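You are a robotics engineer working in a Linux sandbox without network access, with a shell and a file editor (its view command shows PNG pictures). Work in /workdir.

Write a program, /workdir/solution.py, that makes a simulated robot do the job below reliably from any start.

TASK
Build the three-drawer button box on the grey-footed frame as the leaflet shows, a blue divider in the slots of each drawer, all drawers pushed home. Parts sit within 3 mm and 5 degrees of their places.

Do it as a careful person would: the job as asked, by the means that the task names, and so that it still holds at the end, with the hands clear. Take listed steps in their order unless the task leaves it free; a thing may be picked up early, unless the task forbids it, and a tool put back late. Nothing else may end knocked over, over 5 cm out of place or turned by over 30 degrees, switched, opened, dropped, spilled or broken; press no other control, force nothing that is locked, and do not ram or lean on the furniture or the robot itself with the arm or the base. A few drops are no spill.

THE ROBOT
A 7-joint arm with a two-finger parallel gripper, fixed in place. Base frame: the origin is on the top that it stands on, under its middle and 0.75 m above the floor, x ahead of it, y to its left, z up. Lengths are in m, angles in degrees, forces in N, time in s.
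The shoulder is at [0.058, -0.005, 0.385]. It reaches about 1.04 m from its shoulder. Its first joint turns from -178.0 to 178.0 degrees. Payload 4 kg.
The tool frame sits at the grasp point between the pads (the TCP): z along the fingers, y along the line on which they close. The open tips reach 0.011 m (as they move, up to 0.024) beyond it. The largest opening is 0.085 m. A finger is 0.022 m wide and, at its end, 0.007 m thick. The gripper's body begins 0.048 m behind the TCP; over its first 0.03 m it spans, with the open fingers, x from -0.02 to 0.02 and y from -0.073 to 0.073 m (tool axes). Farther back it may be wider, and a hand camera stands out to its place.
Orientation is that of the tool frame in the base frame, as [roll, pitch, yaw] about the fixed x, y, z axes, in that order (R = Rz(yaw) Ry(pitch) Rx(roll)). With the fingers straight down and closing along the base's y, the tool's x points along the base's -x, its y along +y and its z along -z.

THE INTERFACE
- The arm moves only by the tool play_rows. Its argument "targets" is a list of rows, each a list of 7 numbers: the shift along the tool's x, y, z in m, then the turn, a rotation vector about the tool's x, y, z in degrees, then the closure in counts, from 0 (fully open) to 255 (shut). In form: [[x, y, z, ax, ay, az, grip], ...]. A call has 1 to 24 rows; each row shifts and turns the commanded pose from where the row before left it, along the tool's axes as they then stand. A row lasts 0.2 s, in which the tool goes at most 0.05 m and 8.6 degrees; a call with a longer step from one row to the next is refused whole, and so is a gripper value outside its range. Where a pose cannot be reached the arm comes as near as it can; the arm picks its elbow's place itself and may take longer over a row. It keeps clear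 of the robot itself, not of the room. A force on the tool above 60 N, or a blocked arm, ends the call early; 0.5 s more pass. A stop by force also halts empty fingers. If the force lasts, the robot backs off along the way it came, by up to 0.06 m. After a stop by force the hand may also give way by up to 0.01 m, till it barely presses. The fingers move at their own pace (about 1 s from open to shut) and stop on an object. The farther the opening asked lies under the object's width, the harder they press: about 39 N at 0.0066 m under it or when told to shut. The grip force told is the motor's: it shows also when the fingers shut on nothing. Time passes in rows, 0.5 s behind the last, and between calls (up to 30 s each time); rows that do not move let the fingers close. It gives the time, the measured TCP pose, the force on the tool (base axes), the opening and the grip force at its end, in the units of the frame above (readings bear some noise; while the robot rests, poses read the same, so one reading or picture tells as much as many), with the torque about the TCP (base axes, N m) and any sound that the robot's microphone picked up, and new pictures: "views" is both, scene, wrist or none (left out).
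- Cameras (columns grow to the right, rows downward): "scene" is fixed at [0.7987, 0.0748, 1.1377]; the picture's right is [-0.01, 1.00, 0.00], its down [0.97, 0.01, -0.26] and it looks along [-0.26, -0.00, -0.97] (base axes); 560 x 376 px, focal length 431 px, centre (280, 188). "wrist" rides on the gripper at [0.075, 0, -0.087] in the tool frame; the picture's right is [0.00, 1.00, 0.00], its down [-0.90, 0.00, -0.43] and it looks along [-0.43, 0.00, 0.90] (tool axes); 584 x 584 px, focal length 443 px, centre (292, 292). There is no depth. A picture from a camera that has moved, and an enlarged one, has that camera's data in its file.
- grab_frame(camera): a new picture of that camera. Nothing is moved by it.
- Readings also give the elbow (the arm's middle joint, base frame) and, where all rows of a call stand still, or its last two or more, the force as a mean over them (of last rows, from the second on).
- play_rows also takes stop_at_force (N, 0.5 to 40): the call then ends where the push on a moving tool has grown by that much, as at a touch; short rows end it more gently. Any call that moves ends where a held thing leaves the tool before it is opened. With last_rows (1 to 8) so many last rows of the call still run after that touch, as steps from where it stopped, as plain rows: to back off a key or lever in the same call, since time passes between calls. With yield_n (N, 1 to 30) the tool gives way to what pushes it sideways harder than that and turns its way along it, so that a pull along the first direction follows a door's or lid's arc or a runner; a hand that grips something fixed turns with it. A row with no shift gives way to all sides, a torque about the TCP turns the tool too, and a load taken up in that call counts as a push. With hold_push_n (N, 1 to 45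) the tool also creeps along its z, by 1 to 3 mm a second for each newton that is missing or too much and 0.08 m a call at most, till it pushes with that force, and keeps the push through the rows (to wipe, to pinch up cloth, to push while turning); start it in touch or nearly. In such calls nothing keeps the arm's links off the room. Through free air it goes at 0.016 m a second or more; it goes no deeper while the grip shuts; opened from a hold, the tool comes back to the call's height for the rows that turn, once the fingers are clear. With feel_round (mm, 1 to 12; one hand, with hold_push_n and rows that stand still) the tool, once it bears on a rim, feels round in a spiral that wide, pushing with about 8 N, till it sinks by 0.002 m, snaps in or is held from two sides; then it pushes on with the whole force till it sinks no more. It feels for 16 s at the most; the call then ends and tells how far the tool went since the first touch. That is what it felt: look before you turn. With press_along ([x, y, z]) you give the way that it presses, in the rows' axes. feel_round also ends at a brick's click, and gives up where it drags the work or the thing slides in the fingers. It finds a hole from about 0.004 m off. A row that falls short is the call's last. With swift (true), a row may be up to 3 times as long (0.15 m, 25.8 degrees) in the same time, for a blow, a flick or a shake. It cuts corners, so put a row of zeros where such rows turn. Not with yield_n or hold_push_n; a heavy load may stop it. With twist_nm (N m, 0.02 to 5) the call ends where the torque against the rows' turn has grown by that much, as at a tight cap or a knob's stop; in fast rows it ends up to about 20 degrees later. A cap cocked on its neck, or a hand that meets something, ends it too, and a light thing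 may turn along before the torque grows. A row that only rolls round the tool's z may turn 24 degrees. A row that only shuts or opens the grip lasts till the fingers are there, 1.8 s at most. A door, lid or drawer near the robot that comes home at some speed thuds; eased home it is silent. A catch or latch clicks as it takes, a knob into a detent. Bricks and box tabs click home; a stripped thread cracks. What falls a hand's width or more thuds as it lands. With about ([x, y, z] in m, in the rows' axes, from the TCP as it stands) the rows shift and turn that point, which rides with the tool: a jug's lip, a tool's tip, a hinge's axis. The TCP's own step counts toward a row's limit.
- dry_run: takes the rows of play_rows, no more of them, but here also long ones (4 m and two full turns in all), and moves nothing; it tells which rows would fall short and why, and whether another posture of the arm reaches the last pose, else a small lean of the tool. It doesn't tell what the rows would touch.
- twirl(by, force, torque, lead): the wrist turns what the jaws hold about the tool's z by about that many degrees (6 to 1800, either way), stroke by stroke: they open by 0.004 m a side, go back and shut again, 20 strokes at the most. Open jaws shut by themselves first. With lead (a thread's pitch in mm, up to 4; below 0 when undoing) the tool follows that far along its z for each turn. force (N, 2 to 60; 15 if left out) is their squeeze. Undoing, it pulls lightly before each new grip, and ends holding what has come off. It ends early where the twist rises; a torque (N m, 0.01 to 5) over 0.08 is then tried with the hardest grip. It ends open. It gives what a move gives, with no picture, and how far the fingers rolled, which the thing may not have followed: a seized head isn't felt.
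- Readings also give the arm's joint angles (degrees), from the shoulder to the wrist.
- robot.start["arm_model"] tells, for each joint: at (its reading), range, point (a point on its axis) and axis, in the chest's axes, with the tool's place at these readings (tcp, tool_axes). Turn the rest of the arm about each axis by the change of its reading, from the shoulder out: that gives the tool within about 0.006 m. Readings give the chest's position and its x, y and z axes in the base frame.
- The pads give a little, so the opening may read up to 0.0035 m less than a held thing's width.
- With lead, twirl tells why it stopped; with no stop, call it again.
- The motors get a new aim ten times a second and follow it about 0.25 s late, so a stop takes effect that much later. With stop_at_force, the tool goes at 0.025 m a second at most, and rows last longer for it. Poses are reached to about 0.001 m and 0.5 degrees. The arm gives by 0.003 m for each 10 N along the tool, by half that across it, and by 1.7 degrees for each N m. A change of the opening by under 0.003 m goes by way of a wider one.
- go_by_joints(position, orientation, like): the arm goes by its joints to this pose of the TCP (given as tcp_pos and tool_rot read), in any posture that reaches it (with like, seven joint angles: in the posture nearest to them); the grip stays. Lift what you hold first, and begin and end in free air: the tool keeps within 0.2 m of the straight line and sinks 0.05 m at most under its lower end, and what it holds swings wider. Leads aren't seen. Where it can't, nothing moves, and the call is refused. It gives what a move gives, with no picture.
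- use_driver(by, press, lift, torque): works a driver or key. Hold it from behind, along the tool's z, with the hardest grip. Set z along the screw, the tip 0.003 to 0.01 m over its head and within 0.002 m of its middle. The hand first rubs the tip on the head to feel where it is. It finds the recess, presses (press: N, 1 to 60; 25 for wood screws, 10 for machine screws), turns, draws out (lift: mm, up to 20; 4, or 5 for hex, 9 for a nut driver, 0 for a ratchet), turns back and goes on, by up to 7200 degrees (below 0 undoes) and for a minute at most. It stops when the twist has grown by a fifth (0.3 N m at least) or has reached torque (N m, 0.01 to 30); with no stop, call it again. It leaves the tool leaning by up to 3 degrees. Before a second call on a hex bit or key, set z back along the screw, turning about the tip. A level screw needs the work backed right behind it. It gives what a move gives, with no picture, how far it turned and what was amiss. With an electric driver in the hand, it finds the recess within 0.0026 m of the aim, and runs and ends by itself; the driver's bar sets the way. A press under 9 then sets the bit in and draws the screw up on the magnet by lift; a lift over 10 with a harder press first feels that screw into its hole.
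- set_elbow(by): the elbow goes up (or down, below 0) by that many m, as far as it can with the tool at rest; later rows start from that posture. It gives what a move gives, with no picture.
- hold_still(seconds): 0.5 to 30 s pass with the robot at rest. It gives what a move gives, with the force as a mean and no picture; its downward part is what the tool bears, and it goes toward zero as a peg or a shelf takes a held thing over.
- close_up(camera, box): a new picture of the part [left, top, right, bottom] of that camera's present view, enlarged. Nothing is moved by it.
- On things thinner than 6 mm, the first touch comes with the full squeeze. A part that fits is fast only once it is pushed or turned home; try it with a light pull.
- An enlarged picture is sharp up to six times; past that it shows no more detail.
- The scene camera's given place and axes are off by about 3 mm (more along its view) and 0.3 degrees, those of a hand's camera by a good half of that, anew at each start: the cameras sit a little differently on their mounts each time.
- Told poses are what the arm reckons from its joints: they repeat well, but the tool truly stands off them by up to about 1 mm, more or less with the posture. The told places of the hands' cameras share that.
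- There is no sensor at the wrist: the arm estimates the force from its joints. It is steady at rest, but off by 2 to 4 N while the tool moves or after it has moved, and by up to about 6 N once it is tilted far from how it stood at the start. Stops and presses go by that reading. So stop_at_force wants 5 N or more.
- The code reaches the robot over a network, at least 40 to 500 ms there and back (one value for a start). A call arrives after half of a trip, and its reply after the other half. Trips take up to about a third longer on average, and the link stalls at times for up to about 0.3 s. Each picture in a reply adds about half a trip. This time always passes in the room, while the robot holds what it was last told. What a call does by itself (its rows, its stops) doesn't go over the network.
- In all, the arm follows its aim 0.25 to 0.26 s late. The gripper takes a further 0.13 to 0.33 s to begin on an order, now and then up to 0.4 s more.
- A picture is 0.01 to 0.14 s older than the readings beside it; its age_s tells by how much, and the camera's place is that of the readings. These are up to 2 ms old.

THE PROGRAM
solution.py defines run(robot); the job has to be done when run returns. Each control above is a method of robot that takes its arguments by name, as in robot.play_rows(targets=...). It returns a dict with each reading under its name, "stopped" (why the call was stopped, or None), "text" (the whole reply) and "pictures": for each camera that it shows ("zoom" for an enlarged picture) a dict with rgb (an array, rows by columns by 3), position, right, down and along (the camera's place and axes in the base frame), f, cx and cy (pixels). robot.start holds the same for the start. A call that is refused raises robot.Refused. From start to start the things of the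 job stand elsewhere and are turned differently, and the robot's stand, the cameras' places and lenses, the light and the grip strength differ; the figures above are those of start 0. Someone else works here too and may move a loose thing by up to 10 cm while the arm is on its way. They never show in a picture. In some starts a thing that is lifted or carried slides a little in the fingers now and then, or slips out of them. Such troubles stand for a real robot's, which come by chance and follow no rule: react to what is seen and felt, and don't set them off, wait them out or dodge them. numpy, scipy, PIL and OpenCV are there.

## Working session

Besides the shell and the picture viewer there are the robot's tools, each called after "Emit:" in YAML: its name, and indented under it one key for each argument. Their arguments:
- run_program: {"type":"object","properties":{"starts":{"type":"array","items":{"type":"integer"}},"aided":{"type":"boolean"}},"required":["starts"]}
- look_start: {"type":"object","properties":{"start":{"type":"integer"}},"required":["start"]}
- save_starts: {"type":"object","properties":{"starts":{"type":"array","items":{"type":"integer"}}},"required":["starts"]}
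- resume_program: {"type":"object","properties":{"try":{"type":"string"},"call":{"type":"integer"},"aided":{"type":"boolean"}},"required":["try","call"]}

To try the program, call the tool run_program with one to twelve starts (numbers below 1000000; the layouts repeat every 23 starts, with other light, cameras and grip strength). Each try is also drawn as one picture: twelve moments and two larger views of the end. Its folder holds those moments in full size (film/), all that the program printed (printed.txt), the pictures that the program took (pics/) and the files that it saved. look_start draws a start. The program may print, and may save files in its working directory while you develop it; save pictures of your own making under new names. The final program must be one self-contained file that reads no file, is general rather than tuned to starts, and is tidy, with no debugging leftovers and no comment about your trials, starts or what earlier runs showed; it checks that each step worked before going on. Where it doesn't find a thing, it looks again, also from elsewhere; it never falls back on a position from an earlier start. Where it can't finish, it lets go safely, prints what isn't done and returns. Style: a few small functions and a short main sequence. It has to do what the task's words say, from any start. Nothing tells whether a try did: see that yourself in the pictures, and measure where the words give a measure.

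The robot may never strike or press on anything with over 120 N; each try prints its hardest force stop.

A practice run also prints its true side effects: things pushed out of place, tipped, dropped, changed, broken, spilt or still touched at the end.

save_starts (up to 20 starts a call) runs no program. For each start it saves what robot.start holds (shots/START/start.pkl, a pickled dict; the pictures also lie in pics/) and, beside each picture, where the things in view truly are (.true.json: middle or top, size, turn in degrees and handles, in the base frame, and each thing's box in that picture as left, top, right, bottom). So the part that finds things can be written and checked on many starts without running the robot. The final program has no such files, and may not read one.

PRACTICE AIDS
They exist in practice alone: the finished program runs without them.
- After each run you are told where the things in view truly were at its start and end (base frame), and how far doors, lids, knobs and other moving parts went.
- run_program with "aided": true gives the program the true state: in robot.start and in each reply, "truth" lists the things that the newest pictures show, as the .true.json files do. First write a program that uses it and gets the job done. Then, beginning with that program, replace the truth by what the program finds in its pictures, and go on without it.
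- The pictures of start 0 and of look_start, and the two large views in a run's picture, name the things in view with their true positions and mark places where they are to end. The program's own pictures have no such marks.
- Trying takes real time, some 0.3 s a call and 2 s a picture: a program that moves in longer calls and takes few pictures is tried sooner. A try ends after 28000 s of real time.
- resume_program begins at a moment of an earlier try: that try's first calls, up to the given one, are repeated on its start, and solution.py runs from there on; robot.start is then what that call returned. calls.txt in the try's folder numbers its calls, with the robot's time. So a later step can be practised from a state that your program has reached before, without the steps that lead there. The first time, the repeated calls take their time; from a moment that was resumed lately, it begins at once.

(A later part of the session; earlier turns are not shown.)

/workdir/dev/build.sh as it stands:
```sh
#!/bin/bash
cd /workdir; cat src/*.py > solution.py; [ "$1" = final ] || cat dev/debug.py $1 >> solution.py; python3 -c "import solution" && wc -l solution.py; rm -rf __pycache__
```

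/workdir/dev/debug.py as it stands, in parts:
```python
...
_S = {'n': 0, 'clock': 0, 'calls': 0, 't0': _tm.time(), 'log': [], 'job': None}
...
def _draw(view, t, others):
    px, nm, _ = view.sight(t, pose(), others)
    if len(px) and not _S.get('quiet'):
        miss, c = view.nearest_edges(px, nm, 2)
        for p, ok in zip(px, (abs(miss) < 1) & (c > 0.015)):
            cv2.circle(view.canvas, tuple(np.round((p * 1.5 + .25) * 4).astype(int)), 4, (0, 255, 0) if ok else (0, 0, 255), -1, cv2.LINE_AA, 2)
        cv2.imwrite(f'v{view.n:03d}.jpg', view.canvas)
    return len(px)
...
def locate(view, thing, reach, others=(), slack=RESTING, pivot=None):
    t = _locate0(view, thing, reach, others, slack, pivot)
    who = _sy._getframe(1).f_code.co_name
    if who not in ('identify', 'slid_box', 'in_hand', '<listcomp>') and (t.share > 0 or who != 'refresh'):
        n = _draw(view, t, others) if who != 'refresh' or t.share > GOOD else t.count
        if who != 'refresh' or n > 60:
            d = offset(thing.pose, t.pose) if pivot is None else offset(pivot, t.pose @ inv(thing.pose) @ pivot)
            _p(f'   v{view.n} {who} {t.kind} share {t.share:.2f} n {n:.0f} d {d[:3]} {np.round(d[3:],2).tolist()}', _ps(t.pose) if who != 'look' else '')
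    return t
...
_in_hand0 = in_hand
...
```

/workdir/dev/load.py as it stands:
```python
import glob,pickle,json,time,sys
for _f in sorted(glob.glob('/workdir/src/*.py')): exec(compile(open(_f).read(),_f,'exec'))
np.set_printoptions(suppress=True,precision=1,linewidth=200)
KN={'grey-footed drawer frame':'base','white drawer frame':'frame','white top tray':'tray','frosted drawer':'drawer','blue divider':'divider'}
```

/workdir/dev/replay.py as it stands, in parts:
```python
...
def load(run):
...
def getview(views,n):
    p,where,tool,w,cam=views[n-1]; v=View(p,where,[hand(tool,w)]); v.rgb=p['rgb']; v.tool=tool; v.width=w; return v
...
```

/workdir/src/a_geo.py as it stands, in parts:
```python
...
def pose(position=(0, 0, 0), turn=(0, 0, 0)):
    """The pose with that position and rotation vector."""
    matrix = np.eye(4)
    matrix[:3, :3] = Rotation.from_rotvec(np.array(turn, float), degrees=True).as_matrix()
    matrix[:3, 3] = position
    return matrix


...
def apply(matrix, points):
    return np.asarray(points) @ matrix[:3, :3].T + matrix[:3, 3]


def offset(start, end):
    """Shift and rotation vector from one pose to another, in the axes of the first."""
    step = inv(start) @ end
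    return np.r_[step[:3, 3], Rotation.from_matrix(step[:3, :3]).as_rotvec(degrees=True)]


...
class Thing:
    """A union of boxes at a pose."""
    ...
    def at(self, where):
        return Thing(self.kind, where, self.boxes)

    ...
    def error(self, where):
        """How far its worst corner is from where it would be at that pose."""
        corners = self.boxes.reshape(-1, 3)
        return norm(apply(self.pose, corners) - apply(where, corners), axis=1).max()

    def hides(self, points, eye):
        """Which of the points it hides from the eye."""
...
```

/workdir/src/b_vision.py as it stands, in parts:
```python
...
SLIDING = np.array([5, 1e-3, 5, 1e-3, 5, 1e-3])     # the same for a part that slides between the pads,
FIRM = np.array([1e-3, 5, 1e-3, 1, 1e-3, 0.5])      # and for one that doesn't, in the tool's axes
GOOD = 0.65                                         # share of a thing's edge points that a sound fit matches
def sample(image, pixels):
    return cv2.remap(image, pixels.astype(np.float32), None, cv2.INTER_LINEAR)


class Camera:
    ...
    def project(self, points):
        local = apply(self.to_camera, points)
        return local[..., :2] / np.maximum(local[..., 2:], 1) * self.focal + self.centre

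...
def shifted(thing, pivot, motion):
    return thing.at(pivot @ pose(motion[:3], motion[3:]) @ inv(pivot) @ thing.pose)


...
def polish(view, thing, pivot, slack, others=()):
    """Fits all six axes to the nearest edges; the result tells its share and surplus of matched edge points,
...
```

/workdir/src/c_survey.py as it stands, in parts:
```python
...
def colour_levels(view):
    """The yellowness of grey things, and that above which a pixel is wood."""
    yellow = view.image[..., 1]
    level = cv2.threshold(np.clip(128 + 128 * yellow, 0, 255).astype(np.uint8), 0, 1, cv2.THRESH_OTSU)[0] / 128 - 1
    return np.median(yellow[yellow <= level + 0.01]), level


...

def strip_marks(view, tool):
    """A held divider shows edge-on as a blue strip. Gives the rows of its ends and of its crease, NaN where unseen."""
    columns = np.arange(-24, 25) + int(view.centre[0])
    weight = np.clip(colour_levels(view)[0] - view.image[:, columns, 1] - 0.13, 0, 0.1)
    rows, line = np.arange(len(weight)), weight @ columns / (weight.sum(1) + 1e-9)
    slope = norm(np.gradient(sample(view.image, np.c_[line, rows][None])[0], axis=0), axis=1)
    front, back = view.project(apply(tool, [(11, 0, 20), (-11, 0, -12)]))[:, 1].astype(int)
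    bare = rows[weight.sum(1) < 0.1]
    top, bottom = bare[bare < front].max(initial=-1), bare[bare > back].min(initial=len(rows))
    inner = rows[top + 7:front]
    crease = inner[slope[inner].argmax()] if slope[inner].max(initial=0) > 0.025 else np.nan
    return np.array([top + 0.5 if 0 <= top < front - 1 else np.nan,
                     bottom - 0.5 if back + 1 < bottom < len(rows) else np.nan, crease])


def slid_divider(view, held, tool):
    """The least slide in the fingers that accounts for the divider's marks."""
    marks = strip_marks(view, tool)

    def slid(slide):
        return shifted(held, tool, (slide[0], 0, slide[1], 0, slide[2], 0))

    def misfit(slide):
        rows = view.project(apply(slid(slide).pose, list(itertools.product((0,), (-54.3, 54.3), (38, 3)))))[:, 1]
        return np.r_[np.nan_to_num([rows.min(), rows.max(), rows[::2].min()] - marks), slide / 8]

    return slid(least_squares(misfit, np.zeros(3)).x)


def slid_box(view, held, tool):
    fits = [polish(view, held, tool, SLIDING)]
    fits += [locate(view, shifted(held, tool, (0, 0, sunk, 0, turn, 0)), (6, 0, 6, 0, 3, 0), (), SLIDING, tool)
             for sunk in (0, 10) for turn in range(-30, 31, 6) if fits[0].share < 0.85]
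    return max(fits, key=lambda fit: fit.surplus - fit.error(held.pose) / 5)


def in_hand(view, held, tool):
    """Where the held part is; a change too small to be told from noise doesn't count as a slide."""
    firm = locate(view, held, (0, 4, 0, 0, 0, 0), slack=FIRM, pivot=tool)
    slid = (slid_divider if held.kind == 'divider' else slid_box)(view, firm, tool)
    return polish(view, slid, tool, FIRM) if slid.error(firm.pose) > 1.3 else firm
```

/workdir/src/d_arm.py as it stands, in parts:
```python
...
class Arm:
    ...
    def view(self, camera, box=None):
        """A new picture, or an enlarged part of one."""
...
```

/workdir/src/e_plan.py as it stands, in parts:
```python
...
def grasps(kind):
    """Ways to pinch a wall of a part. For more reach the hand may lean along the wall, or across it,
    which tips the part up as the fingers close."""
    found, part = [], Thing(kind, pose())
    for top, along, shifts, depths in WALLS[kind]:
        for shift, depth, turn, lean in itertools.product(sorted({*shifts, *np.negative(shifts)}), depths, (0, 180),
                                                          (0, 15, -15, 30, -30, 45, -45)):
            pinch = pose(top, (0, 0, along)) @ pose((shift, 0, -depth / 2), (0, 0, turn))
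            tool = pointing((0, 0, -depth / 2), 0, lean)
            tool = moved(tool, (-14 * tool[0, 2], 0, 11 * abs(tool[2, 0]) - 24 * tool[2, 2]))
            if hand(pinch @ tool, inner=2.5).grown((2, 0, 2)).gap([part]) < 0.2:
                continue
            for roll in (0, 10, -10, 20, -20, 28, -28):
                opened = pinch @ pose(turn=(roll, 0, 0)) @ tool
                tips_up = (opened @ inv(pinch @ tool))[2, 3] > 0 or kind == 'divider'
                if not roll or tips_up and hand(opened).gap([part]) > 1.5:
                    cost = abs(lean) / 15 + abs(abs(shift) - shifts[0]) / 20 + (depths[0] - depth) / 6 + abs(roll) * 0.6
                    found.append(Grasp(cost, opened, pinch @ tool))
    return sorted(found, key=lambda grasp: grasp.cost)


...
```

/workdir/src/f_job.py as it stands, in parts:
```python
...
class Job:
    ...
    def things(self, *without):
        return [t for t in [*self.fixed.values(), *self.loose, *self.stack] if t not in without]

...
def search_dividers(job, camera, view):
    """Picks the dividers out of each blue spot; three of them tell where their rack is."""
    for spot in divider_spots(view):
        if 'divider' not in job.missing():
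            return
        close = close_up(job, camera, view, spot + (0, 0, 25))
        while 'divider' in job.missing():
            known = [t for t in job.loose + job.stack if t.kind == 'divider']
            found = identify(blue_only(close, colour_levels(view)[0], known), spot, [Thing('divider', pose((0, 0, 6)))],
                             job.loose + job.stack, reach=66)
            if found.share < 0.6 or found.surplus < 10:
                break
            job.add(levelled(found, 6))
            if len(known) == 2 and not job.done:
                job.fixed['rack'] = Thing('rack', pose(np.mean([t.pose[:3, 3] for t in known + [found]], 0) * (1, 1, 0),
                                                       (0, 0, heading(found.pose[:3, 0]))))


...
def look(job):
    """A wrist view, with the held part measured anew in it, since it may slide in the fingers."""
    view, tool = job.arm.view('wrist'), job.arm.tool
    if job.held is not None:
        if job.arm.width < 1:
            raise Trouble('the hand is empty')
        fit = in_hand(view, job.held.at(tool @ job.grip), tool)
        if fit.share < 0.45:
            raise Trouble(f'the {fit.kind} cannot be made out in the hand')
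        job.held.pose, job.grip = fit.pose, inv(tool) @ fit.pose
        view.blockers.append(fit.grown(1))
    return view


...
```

View /tmp/m5.png

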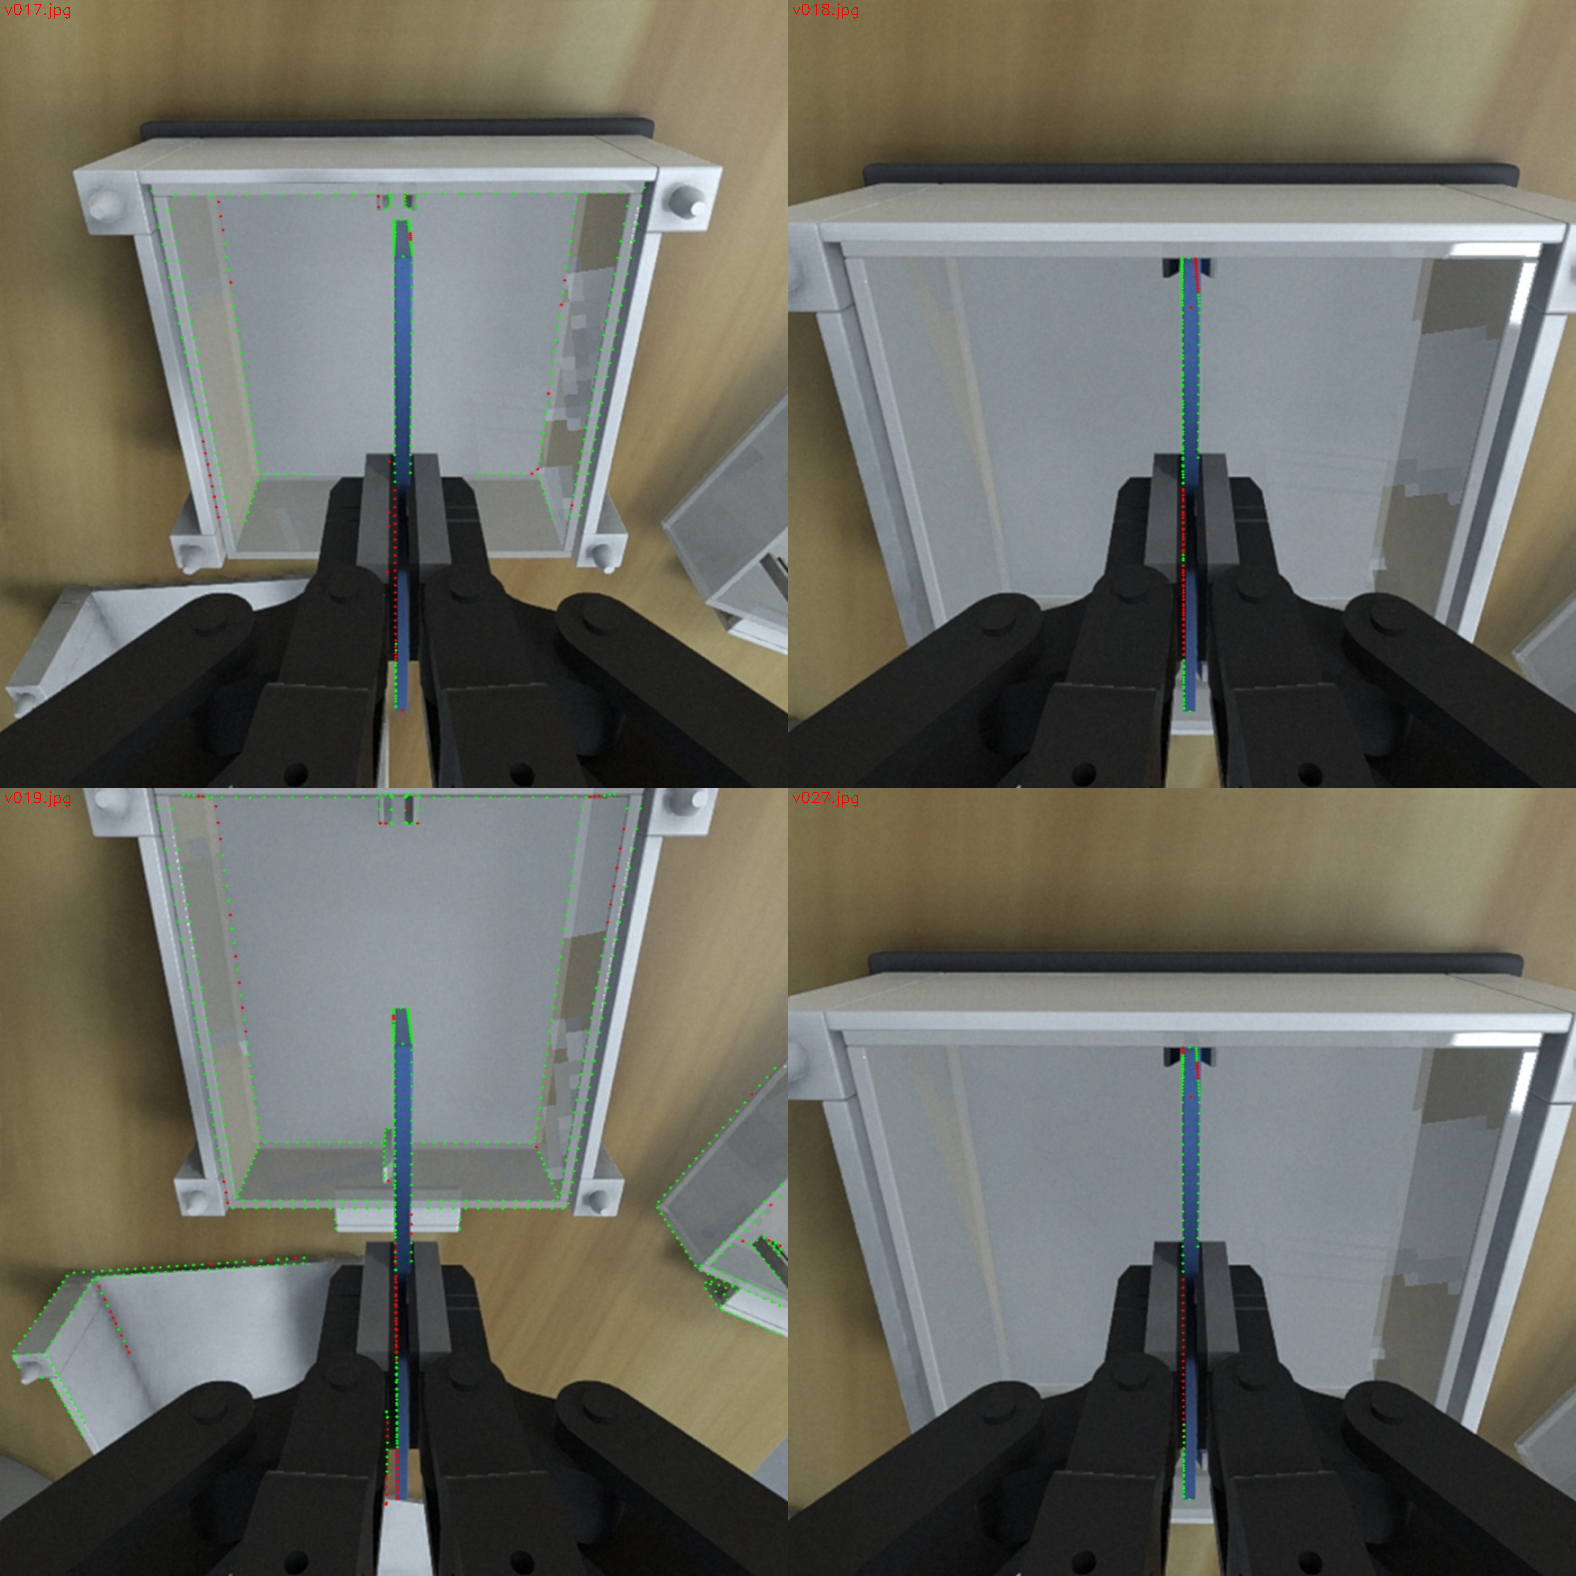

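```bash
cd /workdir && python3 - <<'E'
p='src/c_survey.py'; s=open(p).read()
a=s.index("def strip_marks(")
s=s[:a]+'''def strip_marks(view, tool):
    """A held divider shows edge-on as a blue strip. Gives the rows of its ends and of its crease, NaN where unseen."""
    columns = np.arange(-24, 25) + int(view.centre[0])
    weight = np.clip(colour_levels(view)[0] - view.image[:, columns, 1] - 0.13, 0, 0.1)
    rows, line = np.arange(len(weight)), weight @ columns / (weight.sum(1) + 1e-9)
    slope = np.gradient(sample(view.image, np.c_[line, rows][None])[0], axis=0)
    slope = norm(slope - cv2.blur(slope, (1, 15)), axis=1)
    front, back = view.project(apply(tool, [(11, 0, 20), (-11, 0, -12)]))[:, 1].astype(int)
    bare = rows[weight.sum(1) < 0.1]
    top, bottom = bare[bare < front].max(initial=-1), bare[bare > back].min(initial=len(rows))
    inner = rows[top + 9:front - 30]
    crease = inner[slope[inner].argmax()] if slope[inner].max(initial=0) > 0.02 else np.nan
    return np.array([top + 0.5 if 0 <= top < front - 1 else np.nan,
                     bottom - 0.5 if back + 1 < bottom < len(rows) else np.nan, crease])


def slid_divider(view, held, tool, others):
    """The least slide in the fingers that accounts for the divider's marks."""
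    corners, marks = np.array(list(itertools.product((0,), (54.3, -54.3), (38, 3)))), strip_marks(view, tool)
    hidden = np.any([thing.hides(apply(held.pose, corners[1::2]), view.eye) for thing in others], axis=0)
    if hidden.all():
        corners[1::2], marks[2] = corners[::2], np.nan

    def slid(slide):
        return shifted(held, tool, (slide[0], 0, slide[1], 0, slide[2], 0))

    def misfit(slide):
        rows = view.project(apply(slid(slide).pose, corners))[:, 1]
        return np.r_[np.nan_to_num([rows.min(), rows.max(), rows[::2].min()] - marks), slide / 8]

    return slid(least_squares(misfit, np.zeros(3)).x)


def slid_box(view, held, tool, others):
    fits = [polish(view, held, tool, SLIDING, others)]
    fits += [locate(view, shifted(held, tool, (0, 0, sunk, 0, turn, 0)), (6, 0, 6, 0, 3, 0), others, SLIDING, tool)
             for sunk in (0, 10) for turn in range(-30, 31, 6) if fits[0].share < 0.85]
    return max(fits, key=lambda fit: fit.surplus - fit.error(held.pose) / 5)


def in_hand(view, held, tool, others):
    """Where the held part is; a change too small to be told from noise doesn't count as a slide."""
    firm = locate(view, held, (0, 4, 0, 0, 0, 0), others, FIRM, tool)
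    slid = (slid_divider if held.kind == 'divider' else slid_box)(view, firm, tool, others)
    return polish(view, slid, tool, FIRM, others) if slid.error(firm.pose) > 1.3 else firm
'''
open(p,'w').write(s)
p='src/f_job.py'; s=open(p).read()
s=s.replace("in_hand(view, job.held.at(tool @ job.grip), tool)","in_hand(view, job.held.at(tool @ job.grip), tool, job.things())")
s=s.replace("if found.share < 0.6 or found.surplus < 10:","if found.share < 0.5 or found.surplus < 10:")
open(p,'w').write(s)
p='src/e_plan.py'; s=open(p).read()
s=s.replace("(depths[0] - depth) / 6","(depths[0] - depth) / 4")
open(p,'w').write(s)
p='dev/debug.py'; s=open(p).read()
s=s.replace("def in_hand(view, held, tool):\n    t = _in_hand0(view, held, tool); n = _draw(view, t, ())","def in_hand(view, held, tool, others):\n    t = _in_hand0(view, held, tool, others); n = _draw(view, t, others)")
s=s.replace("        if who != 'refresh' or n > 60:","        if who != 'refresh' or n > 60 and (thing in _S['job'].stack or norm(offset(thing.pose, t.pose)[:3]) > 7 and t.share > GOOD):")
open(p,'w').write(s)
E
dev/build.sh
```

```text
1119 solution.py
```

Emit:
run_program:
  starts: [0]

```text
start 0: the program ran to its end; ended at 182 s after 89 calls; force stops 0; side effects: chest divider is still touched; picture: runs/013_start0/film.png
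truly, at the start (base frame, m): grey-footed drawer frame middle [0.453, 0.131, 0.033], turned -33.0 degrees; white drawer frame middle [0.282, 0.015, 0.029], turned 152.0 degrees; white drawer frame middle [0.251, -0.193, 0.029], turned 133.0 degrees; white top tray middle [0.077, -0.293, 0.013], turned -152.0 degrees; frosted drawer middle [0.649, 0.378, 0.022], turned -132.0 degrees; blue divider middle [0.535, 0.25, 0.025], turned 45.0 degrees; frosted drawer middle [0.565, -0.033, 0.022], turned -59.0 degrees; blue divider middle [0.564, 0.278, 0.025], turned 45.0 degrees; frosted drawer middle [0.709, 0.15, 0.022], turned 7.0 degrees; blue divider middle [0.592, 0.306, 0.025], turned 45.0 degrees
truly, at the end (base frame, m): grey-footed drawer frame middle [0.454, 0.134, 0.033], turned -33.0 degrees; white drawer frame middle [0.282, 0.015, 0.029], turned 152.0 degrees; white drawer frame middle [0.251, -0.193, 0.029], turned 133.0 degrees; white top tray middle [0.077, -0.293, 0.013], turned -152.0 degrees; frosted drawer middle [0.649, 0.378, 0.022], turned -132.0 degrees; blue divider middle [0.535, 0.25, 0.025], turned 45.0 degrees; frosted drawer middle [0.565, -0.033, 0.022], turned -59.0 degrees; blue divider middle [0.564, 0.278, 0.025], turned 45.0 degrees; frosted drawer middle [0.447, 0.123, 0.034], turned -33.0 degrees; blue divider middle [0.453, 0.132, 0.105], turned -33.0 degrees; leaflet middle [0.29, 0.372, 0.133], turned 57.0 degrees
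63]    v23 in_hand divider share 0.77 n 185 d [-0.  0. -0.] [0.01, -0.0, -0.0]  [159.5 536.5 186. ]
[ 131.4 c63]    v23 refresh drawer share 0.80 n 249 d [ 0.2 -0.7  0.2] [0.0, 0.07, 0.04] [451.7 127.   11.6] yaw -32.75 tilt -0.01,-0.30
[ 140.6 c67]    ease 48 left [ 0.1 -0.4  0. ] [0.1 0.3 0.2] F [-1.0, 1.3, 3.5]
[ 141.4 c68]    v24 in_hand divider share 0.78 n 98 d [-9.2  0.1  5.1] [-0.1, 1.07, -0.05] SLID [187.5 537.5   nan]
[ 141.4 c68]    insert error divider 10.3 [ 0.9 -7.6 -6.1] [ 0.8 -0.2  0.2]
divider: the divider did not go home
[ 144.0 c69] insert divider pull 0 dither (-0.7, 0, 0) w 2.7 joints [ 11.3  38.9  -9.3 113.3  12.   28.4  28.1]
[ 147.3 c71]    v25 in_hand divider share 0.79 n 185 d [ 9.2 -0.1 -5.7] [0.1, -0.43, 0.06] SLID [159.5 536.5 187. ]
[ 147.3 c71]    v25 sight drawer share 0.80 n 264 d [ 0.4  0.2 -0.2] [0.14, 0.09, 0.06] [452.1 126.9  11.5] yaw -32.69 tilt -0.10,-0.16
[ 150.5 c73]    v26 in_hand divider share 0.79 n 185 d [-0.  0. -0.] [-0.0, -0.0, -0.02]  [159.5 536.5 186. ]
[ 150.5 c73]    v26 refresh drawer share 0.77 n 246 d [0.  0.2 0.3] [-0.08, 0.09, -0.02] [452.3 127.1  11.8] yaw -32.71 tilt -0.18,-0.24
[ 159.8 c77]    ease 46 left [-0.5  0.2 -0.6] [-0.2 -0.2 -0.2] F [-1.2, 0.7, 1.4]
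[ 160.6 c78]    v27 in_hand divider share 0.77 n 100 d [-9.4  0.1  5. ] [-0.09, 1.35, -0.01] SLID [187.5 537.5   nan]
[ 160.6 c78]    insert error divider 10.2 [-0.3 -7.5 -5.4] [ 1.5  0.2 -0.2]
divider: the divider did not go home
[ 163.2 c79] insert divider pull 0 dither (0, 0, 0) w 2.7 joints [ 10.8  39.2 -10.1 112.5  12.3  29.6  27.4]
[ 166.5 c81]    v28 in_hand divider share 0.81 n 185 d [ 9.6 -0.  -4. ] [0.11, -2.0, -0.02] SLID [160.5 536.5 186. ]
[ 166.5 c81]    v28 sight drawer share 0.82 n 279 d [ 0.2  0.1 -0.5] [0.21, -0.13, -0.04] [452.5 127.1  11.3] yaw -32.75 tilt -0.06,-0.03
[ 169.7 c83]    v29 in_hand divider share 0.79 n 185 d [-0. -0. -0.] [-0.0, -0.0, 0.03]  [159.5 536.5 186. ]
[ 169.7 c83]    v29 refresh drawer share 0.80 n 240 d [-0.   0.6  0.3] [-0.31, 0.03, -0.03] [452.8 127.6  11.5] yaw -32.78 tilt -0.09,-0.34
[ 179.0 c87]    ease 47 left [-0.1 -0.2  0. ] [-0.1  0.4 -0.3] F [-1.6, 1.2, 2.1]
[ 179.8 c88]    v30 in_hand divider share 0.73 n 100 d [-9.5  0.2  5.3] [-0.14, 1.17, -0.13] SLID [188.5 537.5   nan]
[ 179.8 c88]    insert error divider 10.6 [ 0.2 -7.9 -6.3] [ 0.8 -0.1 -0.1]
divider: the divider did not go home
Not done: divider, frame, drawer, divider, frame, drawer, divider, tray
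[ 182.4 c89] END real 195 done 1
```

```bash
cd /workdir && python3 - <<'E'
p='src/c_survey.py'; s=open(p).read()
old=s[s.index("    hidden = np.any([thing.hides"):s.index("    def slid(slide):")]
s=s.replace(old,'''    if any(thing.hides(apply(held.pose, corners[1::2]), view.eye).any() for thing in others):
        corners[1::2], marks[2] = corners[::2], np.nan

''')
open(p,'w').write(s)
E
cat > /tmp/t.py <<'E'
exec(open('/workdir/dev/replay.py').read())
np.set_printoptions(precision=2)
start,log,views=load('013_start0')
G=inv(grasps('divider')[0].closed)
d=Thing('drawer',pose((452.3,127.1,11.6),(0,0,-32.75)))
b=Thing('base',d.pose@pose((0,1,-4)))
for n in range(16,31):
    v=getview(views,n); h=Thing('divider',v.tool@G)
    f=in_hand(v,h,v.tool,[d,b])
    print(n,v.tool[2,3].round(),strip_marks(v,v.tool),offset(v.tool,f.pose@inv(h.pose)@v.tool),round(f.share,2),f.count)
E
python3 /tmp/t.py; grep -n "fetch\|ease\|check" runs/013_start0/printed.txt | cut -c1-170
```

```text
16 125.0 [162.5 545.5 192. ] [ 0.    1.64  0.    0.02 -0.   -0.18] 0.77 182
17 105.0 [163.5 545.5 192. ] [ 0.    1.64  0.    0.01 -0.   -0.19] 0.78 182
18 54.0 [193.5 545.5   nan] [ 0.01  1.62 -0.01 -0.44 -0.   -0.22] 0.77 84
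19 129.0 [163.5 545.5 192. ] [ 0.    1.63  0.    0.01 -0.   -0.18] 0.77 182
20 105.0 [163.5 545.5 192. ] [ 0.    1.64  0.    0.01 -0.   -0.19] 0.77 182
21 55.0 [193.5 545.5   nan] [ 0.01  1.6  -0.01 -0.4  -0.   -0.18] 0.82 83
22 130.0 [160.5 536.5 186. ] [ 0.84  1.64  2.36 -0.04 -0.6  -0.21] 0.79 182
23 108.0 [159.5 536.5 186. ] [ 0.99  1.64  1.9  -0.03 -0.23 -0.22] 0.78 182
24 57.0 [187.5 537.5   nan] [ 1.05  1.64  0.76  0.02  0.53 -0.23] 0.73 143
25 132.0 [159.5 536.5 187. ] [ 0.87  1.62  1.7  -0.03  0.05 -0.19] 0.79 182
26 108.0 [159.5 536.5 186. ] [ 0.99  1.64  1.9  -0.03 -0.23 -0.21] 0.77 182
27 57.0 [187.5 537.5   nan] [ 1.05  1.64  0.76  0.03  0.53 -0.23] 0.75 143
28 132.0 [160.5 536.5 186. ] [ 0.84  1.63  2.36 -0.04 -0.6  -0.2 ] 0.77 182
29 108.0 [159.5 536.5 186. ] [ 0.99  1.65  1.9  -0.02 -0.23 -0.22] 0.79 182
30 57.0 [188.5 537.5   nan] [ 0.86  1.63  0.79  0.03  0.65 -0.25] 0.74 140
17:[   9.9 c11] fetch drawer [708.7 159.1] at [-37.  -56.5  44. ] lean 0 roll 0 joints [  7.  -10.9   1.8 113.3   0.1  52.8   0.7]
19:[  36.2 c16]    ease 36 left [ 0.3 -0.3 -0.1] [-0.  -0.1  0.1] F [-1.4, 1.3, -0.5]
24:[  60.0 c27]    ease 59 left [-0.2  0.2 -1.8] [ 0.   0.  -0.1] F [-1.3, 0.7, 0.2]
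30:[  66.8 c31]    check error drawer 0.8 [-0.  -0.5 -0. ] [ 0.1 -0.2  0.1]
31:[  66.8 c31] fetch divider [592.5 307.7] at [ 0.  0. 41.] lean 0 roll 0 joints [ 28.5  37.5   9.3 119.3 -14.1  23.9 -40.8]
33:[  81.9 c37]    ease 35 left [0.4 0.7 0.4] [ 0.1 -0.1  0. ] F [0.5, 0.8, -1.7]
39:[ 102.5 c47]    ease 47 left [-0.2 -0.7 -0.1] [-0.4  0.  -0. ] F [-2.1, 1.1, 2.8]
48:[ 121.5 c57]    ease 47 left [-0.5 -1.2 -0.6] [ 0.1  0.2 -0. ] F [-0.6, 1.5, 2.6]
57:[ 140.6 c67]    ease 48 left [ 0.1 -0.4  0. ] [0.1 0.3 0.2] F [-1.0, 1.3, 3.5]
66:[ 159.8 c77]    ease 46 left [-0.5  0.2 -0.6] [-0.2 -0.2 -0.2] F [-1.2, 0.7, 1.4]
75:[ 179.0 c87]    ease 47 left [-0.1 -0.2  0. ] [-0.1  0.4 -0.3] F [-1.6, 1.2, 2.1]
```

```bash
cd /workdir && dev/build.sh
```

```text
1118 solution.py
```

Emit:
run_program:
  starts: [0]

```text
start 0: the program ran to its end; ended at 518 s after 258 calls; force stops 0; side effects: none; picture: runs/014_start0/film.png
truly, at the start (base frame, m): grey-footed drawer frame middle [0.453, 0.131, 0.033], turned -33.0 degrees; white drawer frame middle [0.282, 0.015, 0.029], turned 152.0 degrees; white drawer frame middle [0.251, -0.193, 0.029], turned 133.0 degrees; white top tray middle [0.077, -0.293, 0.013], turned -152.0 degrees; frosted drawer middle [0.649, 0.378, 0.022], turned -132.0 degrees; blue divider middle [0.535, 0.25, 0.025], turned 45.0 degrees; frosted drawer middle [0.565, -0.033, 0.022], turned -59.0 degrees; blue divider middle [0.564, 0.278, 0.025], turned 45.0 degrees; frosted drawer middle [0.709, 0.15, 0.022], turned 7.0 degrees; blue divider middle [0.592, 0.306, 0.025], turned 45.0 degrees
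truly, at the end (base frame, m): grey-footed drawer frame middle [0.453, 0.131, 0.033], turned -33.0 degrees; white drawer frame middle [0.452, 0.13, 0.137], turned -33.0 degrees; white drawer frame middle [0.452, 0.129, 0.087], turned -33.0 degrees; white top tray middle [0.077, -0.293, 0.013], turned -152.0 degrees; frosted drawer middle [0.448, 0.121, 0.134], turned -33.0 degrees; frosted drawer middle [0.447, 0.121, 0.084], turned -33.0 degrees; blue divider middle [0.58, 0.294, 0.02], turned 35.0 degrees; leaflet middle [0.29, 0.372, 0.133], turned 57.0 degrees
38.1]
[ 430.9 c214]    v64 sight drawer share 0.95 n 443 d [ 0.4  0.2 -0.3] [-0.01, -0.29, 0.14] [454.8 128.2 111.4] yaw -32.58 tilt 0.08,0.03
[ 430.9 c214]    v64 refresh frame share 0.91 n 136 d [0.2 0.3 0.2] [-0.03, 0.06, 0.17] [454.7 129.5 107.4] yaw -32.65 tilt -0.08,-0.06
[ 430.9 c214]    check error drawer 0.8 [ 0.7 -0.   0. ] [ 0.1 -0.2  0.1]
[ 430.9 c214] fetch divider [599.2 308.2] at [ 0.  0. 41.] lean 0 roll 0 joints [-21.1  42.8 -55.3 103.3  41.7  57.   95.9]
[ 447.9 c219]    v65 sight divider share 0.54 n 168 d [-12.    9.9  -0.2] [-0.0, -0.02, 0.11] [614.6 309.8   5.8] yaw -134.27 tilt 0.02,-0.00
divider: the divider is not where it was
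[ 449.9 c221] survey {'divider': 1}
[ 453.2 c224]    v67 identify divider share 0.90 n 200 [592.4 305.1   7.2] yaw -134.25 tilt -0.30,-0.08
[ 453.2 c224] fetch divider [592.4 305.1] at [ 0.  0. 41.] lean 0 roll 0 joints [ 35.4  64.    0.3  23.9  -0.3  92.2 -79.5]
[ 458.4 c227]    v68 sight divider share 0.80 n 130 d [ 3.1 -6.1  1.4] [0.03, -0.05, 0.12] [585.8 307.1   7.4] yaw -134.14 tilt 0.05,0.03
[ 463.2 c229]    ease 35 left [-0.4  0.4  0.1] [0.1 0.1 0.3] F [-1.7, 0.8, -0.3]
divider: the fingers did not close on the wall of the divider
[ 467.4 c232] fetch divider [585.8 307.1] at [ 0.  0. 41.] lean 0 roll 0 joints [ 30.3  60.4   0.3  68.6  -0.3  51.1 -73.8]
[ 471.9 c235]    v69 sight divider share 0.80 n 115 d [-17.   17.5   0.1] [-0.03, 0.02, -0.73] [610.2 307.1   7.5] yaw -134.86 tilt 0.03,-0.00
[ 476.5 c237]    ease 35 left [-0.7 -0.2 -0.1] [-0.1 -0.  -0. ] F [-2.1, 1.7, -1.5]
divider: the fingers did not close on the wall of the divider
[ 481.0 c240] fetch divider [610.2 307.1] at [ 0.  0. 41.] lean 0 roll 0 joints [ 29.7  62.9   1.5  62.7  -1.6  54.4 -72.9]
[ 490.3 c244]    v70 sight divider share 0.82 n 144 d [ -6.1 -27.    2.7] [-0.0, 0.28, 0.32] [595.3 330.5  10.1] yaw -134.54 tilt -0.25,-0.01
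[ 495.2 c246]    ease 36 left [ 0.1 -0.4  0.3] [ 0.  -0.2 -0.3] F [-2.0, 1.2, -0.4]
divider: the fingers did not close on the wall of the divider
[ 499.4 c249] fetch divider [595.3 330.5] at [ 0.  0. 41.] lean 0 roll 0 joints [ 18.4  66.6 -31.   62.7  33.4  58.6  84.6]
[ 508.5 c253]    v71 sight divider share 0.76 n 123 d [ 4.1 25.4 -2.8] [-0.01, -0.38, -0.34] [610.6 309.8   7.4] yaw -134.89 tilt 0.13,-0.02
[ 513.5 c255]    ease 35 left [ 0.  -0.3 -0.5] [ 0.1  0.1 -0.1] F [-1.3, -0.2, -0.3]
divider: the fingers did not close on the wall of the divider
Not done: divider, tray
[ 517.7 c258] END real 519 done 7
```

```bash
cd /workdir && ls && wc -l src/*.py dev/*.py && ls runs | tail -20 && grep -n -i -E "trouble|STOP|SLID|fetch|lost" runs/014_start0/printed.txt | tail -80
```

```text
dev
pics
runs
shots
solution.py
src
start0
  167 src/a_geo.py
  143 src/b_vision.py
  135 src/c_survey.py
  146 src/d_arm.py
  149 src/e_plan.py
  294 src/f_job.py
   51 dev/base.py
   18 dev/col.py
   84 dev/debug.py
   29 dev/e1.py
   35 dev/e2.py
   38 dev/e3.py
  154 dev/geo.py
    4 dev/load.py
   13 dev/mont.py
   14 dev/overview.py
   44 dev/replay.py
   19 dev/stand.py
   29 dev/stand2.py
   38 dev/tp1.py
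   11 dev/tv1.py
   31 dev/tv2.py
   12 dev/tv3.py
   16 dev/tv4.py
   15 dev/tv5.py
   10 dev/x1.py
 1699 total
002_start1
004_start0
005_start0
006_start0
007_start0
008_start0
009_start0
010_start0
011_start0
012_start0
013_start0
014_start0
17:[   9.9 c11] fetch drawer [708.7 159.1] at [-37.  -56.5  44. ] lean 0 roll 0 joints [  6.  -10.8   1.2 113.2  -0.5  52.9   1.3]
21:[  42.6 c19]    STOP stopped in row 11: the held thing left the tool; the command [-1.5, 0.7, 0.0] [0.5016, 0.1291, 0.1361] [20.6, 41.3, 6.8, 103.1, -7.8, 36.4, -35.3]
22:drawer: stopped in row 11: the held thing left the tool; the commanded pose is now the measured one
32:[  54.4 c29] fetch drawer [572.4 -27.7] at [-37.  -56.5  44. ] lean 0 roll 0 joints [ 21.9  27.9   8.8  95.1  -5.   57.6 -37.2]
36:[  74.5 c38]    v19 in_hand drawer share 0.81 n 224 d [-2.1  1.8  4. ] [-0.1, 3.01, -0.23] SLID 
38:[  79.3 c40]    v20 in_hand drawer share 0.88 n 207 d [ 2.8 -0.1 -4. ] [-0.07, -3.56, 0.06] SLID 
39:[  92.7 c45]    STOP stopped in row 11: the force on the tool changed by as much  [-0.3, -0.1, 1.2] [0.3881, 0.0992, 0.0556] [19.3, 45.9, 3.2, 127.0, -15.3, 7.1, -34.8]
47:[  98.5 c49] fetch divider [592.5 307.6] at [ 0.  0. 41.] lean 0 roll 0 joints [ 29.2  37.6  10.2 119.4 -14.4  23.9 -40.7]
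51:[ 118.5 c58]    STOP stopped in row 7: the held thing left the tool; the commande [0.7, 0.7, -0.5] [0.5638, 0.2677, 0.1249] [16.5, 55.4, -23.2, 77.4, 25.7, 52.9, 72.5]
52:divider: stopped in row 7: the held thing left the tool; the commanded pose is now the measured one
55:[ 124.1 c63] fetch divider [563.7 279.3] at [ 0.  0. 41.] lean 0 roll 0 joints [ 15.3  45.3 -26.9  69.8  21.3  70.1  76.3]
59:[ 147.7 c73]    v27 in_hand divider share 0.82 n 122 d [-0.1  1.6  3.6] [-0.37, -0.22, -0.18] SLID [163.5 533.5 191. ]
70:[ 165.9 c83] fetch frame [ 251.  -191.8] at [-58.   0.  40.] lean 0 roll 0 joints [  9.3  36.2 -13.4 125.2  21.8  21.   16.4]
84:[ 208.3 c104] fetch drawer [672.2 162.6] at [-37.  -56.5  44. ] lean 0 roll 0 joints [  5.4  35.4 -18.9 113.2  19.7  34.   20. ]
88:[ 227.1 c113]    v37 in_hand drawer share 0.67 n 183 d [-2.4  1.8 19.6] [-0.28, 6.47, -0.32] SLID 
91:[ 238.2 c119]    STOP stopped in row 6: the force on the tool changed by as much a [0.0, 0.5, -0.6] [0.3757, 0.0726, 0.1663] [10.2, 28.9, 2.1, 123.8, -9.8, 32.4, -32.7]
93:[ 239.0 c120]    v39 in_hand drawer share 0.66 n 232 d [ 3.3 -0.9 -6.1] [0.94, -7.9, 0.46] SLID 
97:[ 246.1 c123]    v40 in_hand drawer share 0.81 n 238 d [0.6 1.1 4.3] [-0.68, -0.27, -0.35] SLID 
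100:[ 264.7 c130]    STOP stopped in row 11: the force on the tool changed by as much  [-0.8, 0.0, 0.9] [0.3886, 0.1007, 0.126] [22.0, 34.1, 5.6, 127.1, -6.3, 17.9, -44.6]
102:[ 265.5 c131]    v42 in_hand drawer share 0.92 n 242 d [-0.3  0.3  3.3] [0.03, 0.44, -0.13] SLID 
108:[ 271.7 c134] fetch divider [535.5 250.9] at [ 0.  0. 41.] lean 0 roll 0 joints [ 28.5  31.7   8.  118.6  -6.   29.1 -49.7]
112:[ 291.9 c143]    v45 in_hand divider share 0.78 n 184 d [-1.8  1.6 -0.3] [-0.02, 0.41, -0.2] SLID [167.5 546.5 199. ]
123:[ 310.6 c153] fetch frame [283.1  11.2] at [-58.   -3.6  42. ] lean 15 roll 0 joints [ -2.8  35.4 -16.7 110.   16.7  37.7  32.4]
127:[ 336.9 c164]    v50 in_hand frame share 0.84 n 155 d [-0.1  1.6  1.2] [0.53, -0.23, 0.08] SLID 
129:[ 340.5 c166]    v51 in_hand frame share 0.82 n 135 d [ 0.2 -0.  -1.8] [-0.07, 0.13, -0.12] SLID 
131:[ 348.1 c171]    v52 in_hand frame share 0.68 n 149 d [-0.5  0.1  8.7] [0.26, 7.87, 0.08] SLID 
137:[ 358.2 c176]    v54 in_hand frame share 0.87 n 152 d [  2.1  -0.1 -10. ] [0.53, -8.24, -0.24] SLID 
144:[ 371.4 c184] fetch drawer [653.8 370.8] at [ 37.  -56.5  44. ] lean 0 roll 0 joints [-30.3  28.4 -46.  126.5  23.9  23.6  25.7]
151:[ 402.4 c199]    STOP stopped in row 5: the force on the tool changed by as much a [-0.7, 0.9, 1.3] [0.4381, 0.0341, 0.2008] [-32.6, 39.8, -56.2, 115.3, 45.3, 49.1, 97.8]
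167:[ 430.9 c214] fetch divider [599.2 308.2] at [ 0.  0. 41.] lean 0 roll 0 joints [-21.1  42.8 -55.3 103.3  41.7  57.   95.9]
172:[ 453.2 c224] fetch divider [592.4 305.1] at [ 0.  0. 41.] lean 0 roll 0 joints [ 35.4  64.    0.3  23.9  -0.3  92.2 -79.5]
176:[ 467.4 c232] fetch divider [585.8 307.1] at [ 0.  0. 41.] lean 0 roll 0 joints [ 30.3  60.4   0.3  68.6  -0.3  51.1 -73.8]
180:[ 481.0 c240] fetch divider [610.2 307.1] at [ 0.  0. 41.] lean 0 roll 0 joints [ 29.7  62.9   1.5  62.7  -1.6  54.4 -72.9]
184:[ 499.4 c249] fetch divider [595.3 330.5] at [ 0.  0. 41.] lean 0 roll 0 joints [ 18.4  66.6 -31.   62.7  33.4  58.6  84.6]
```

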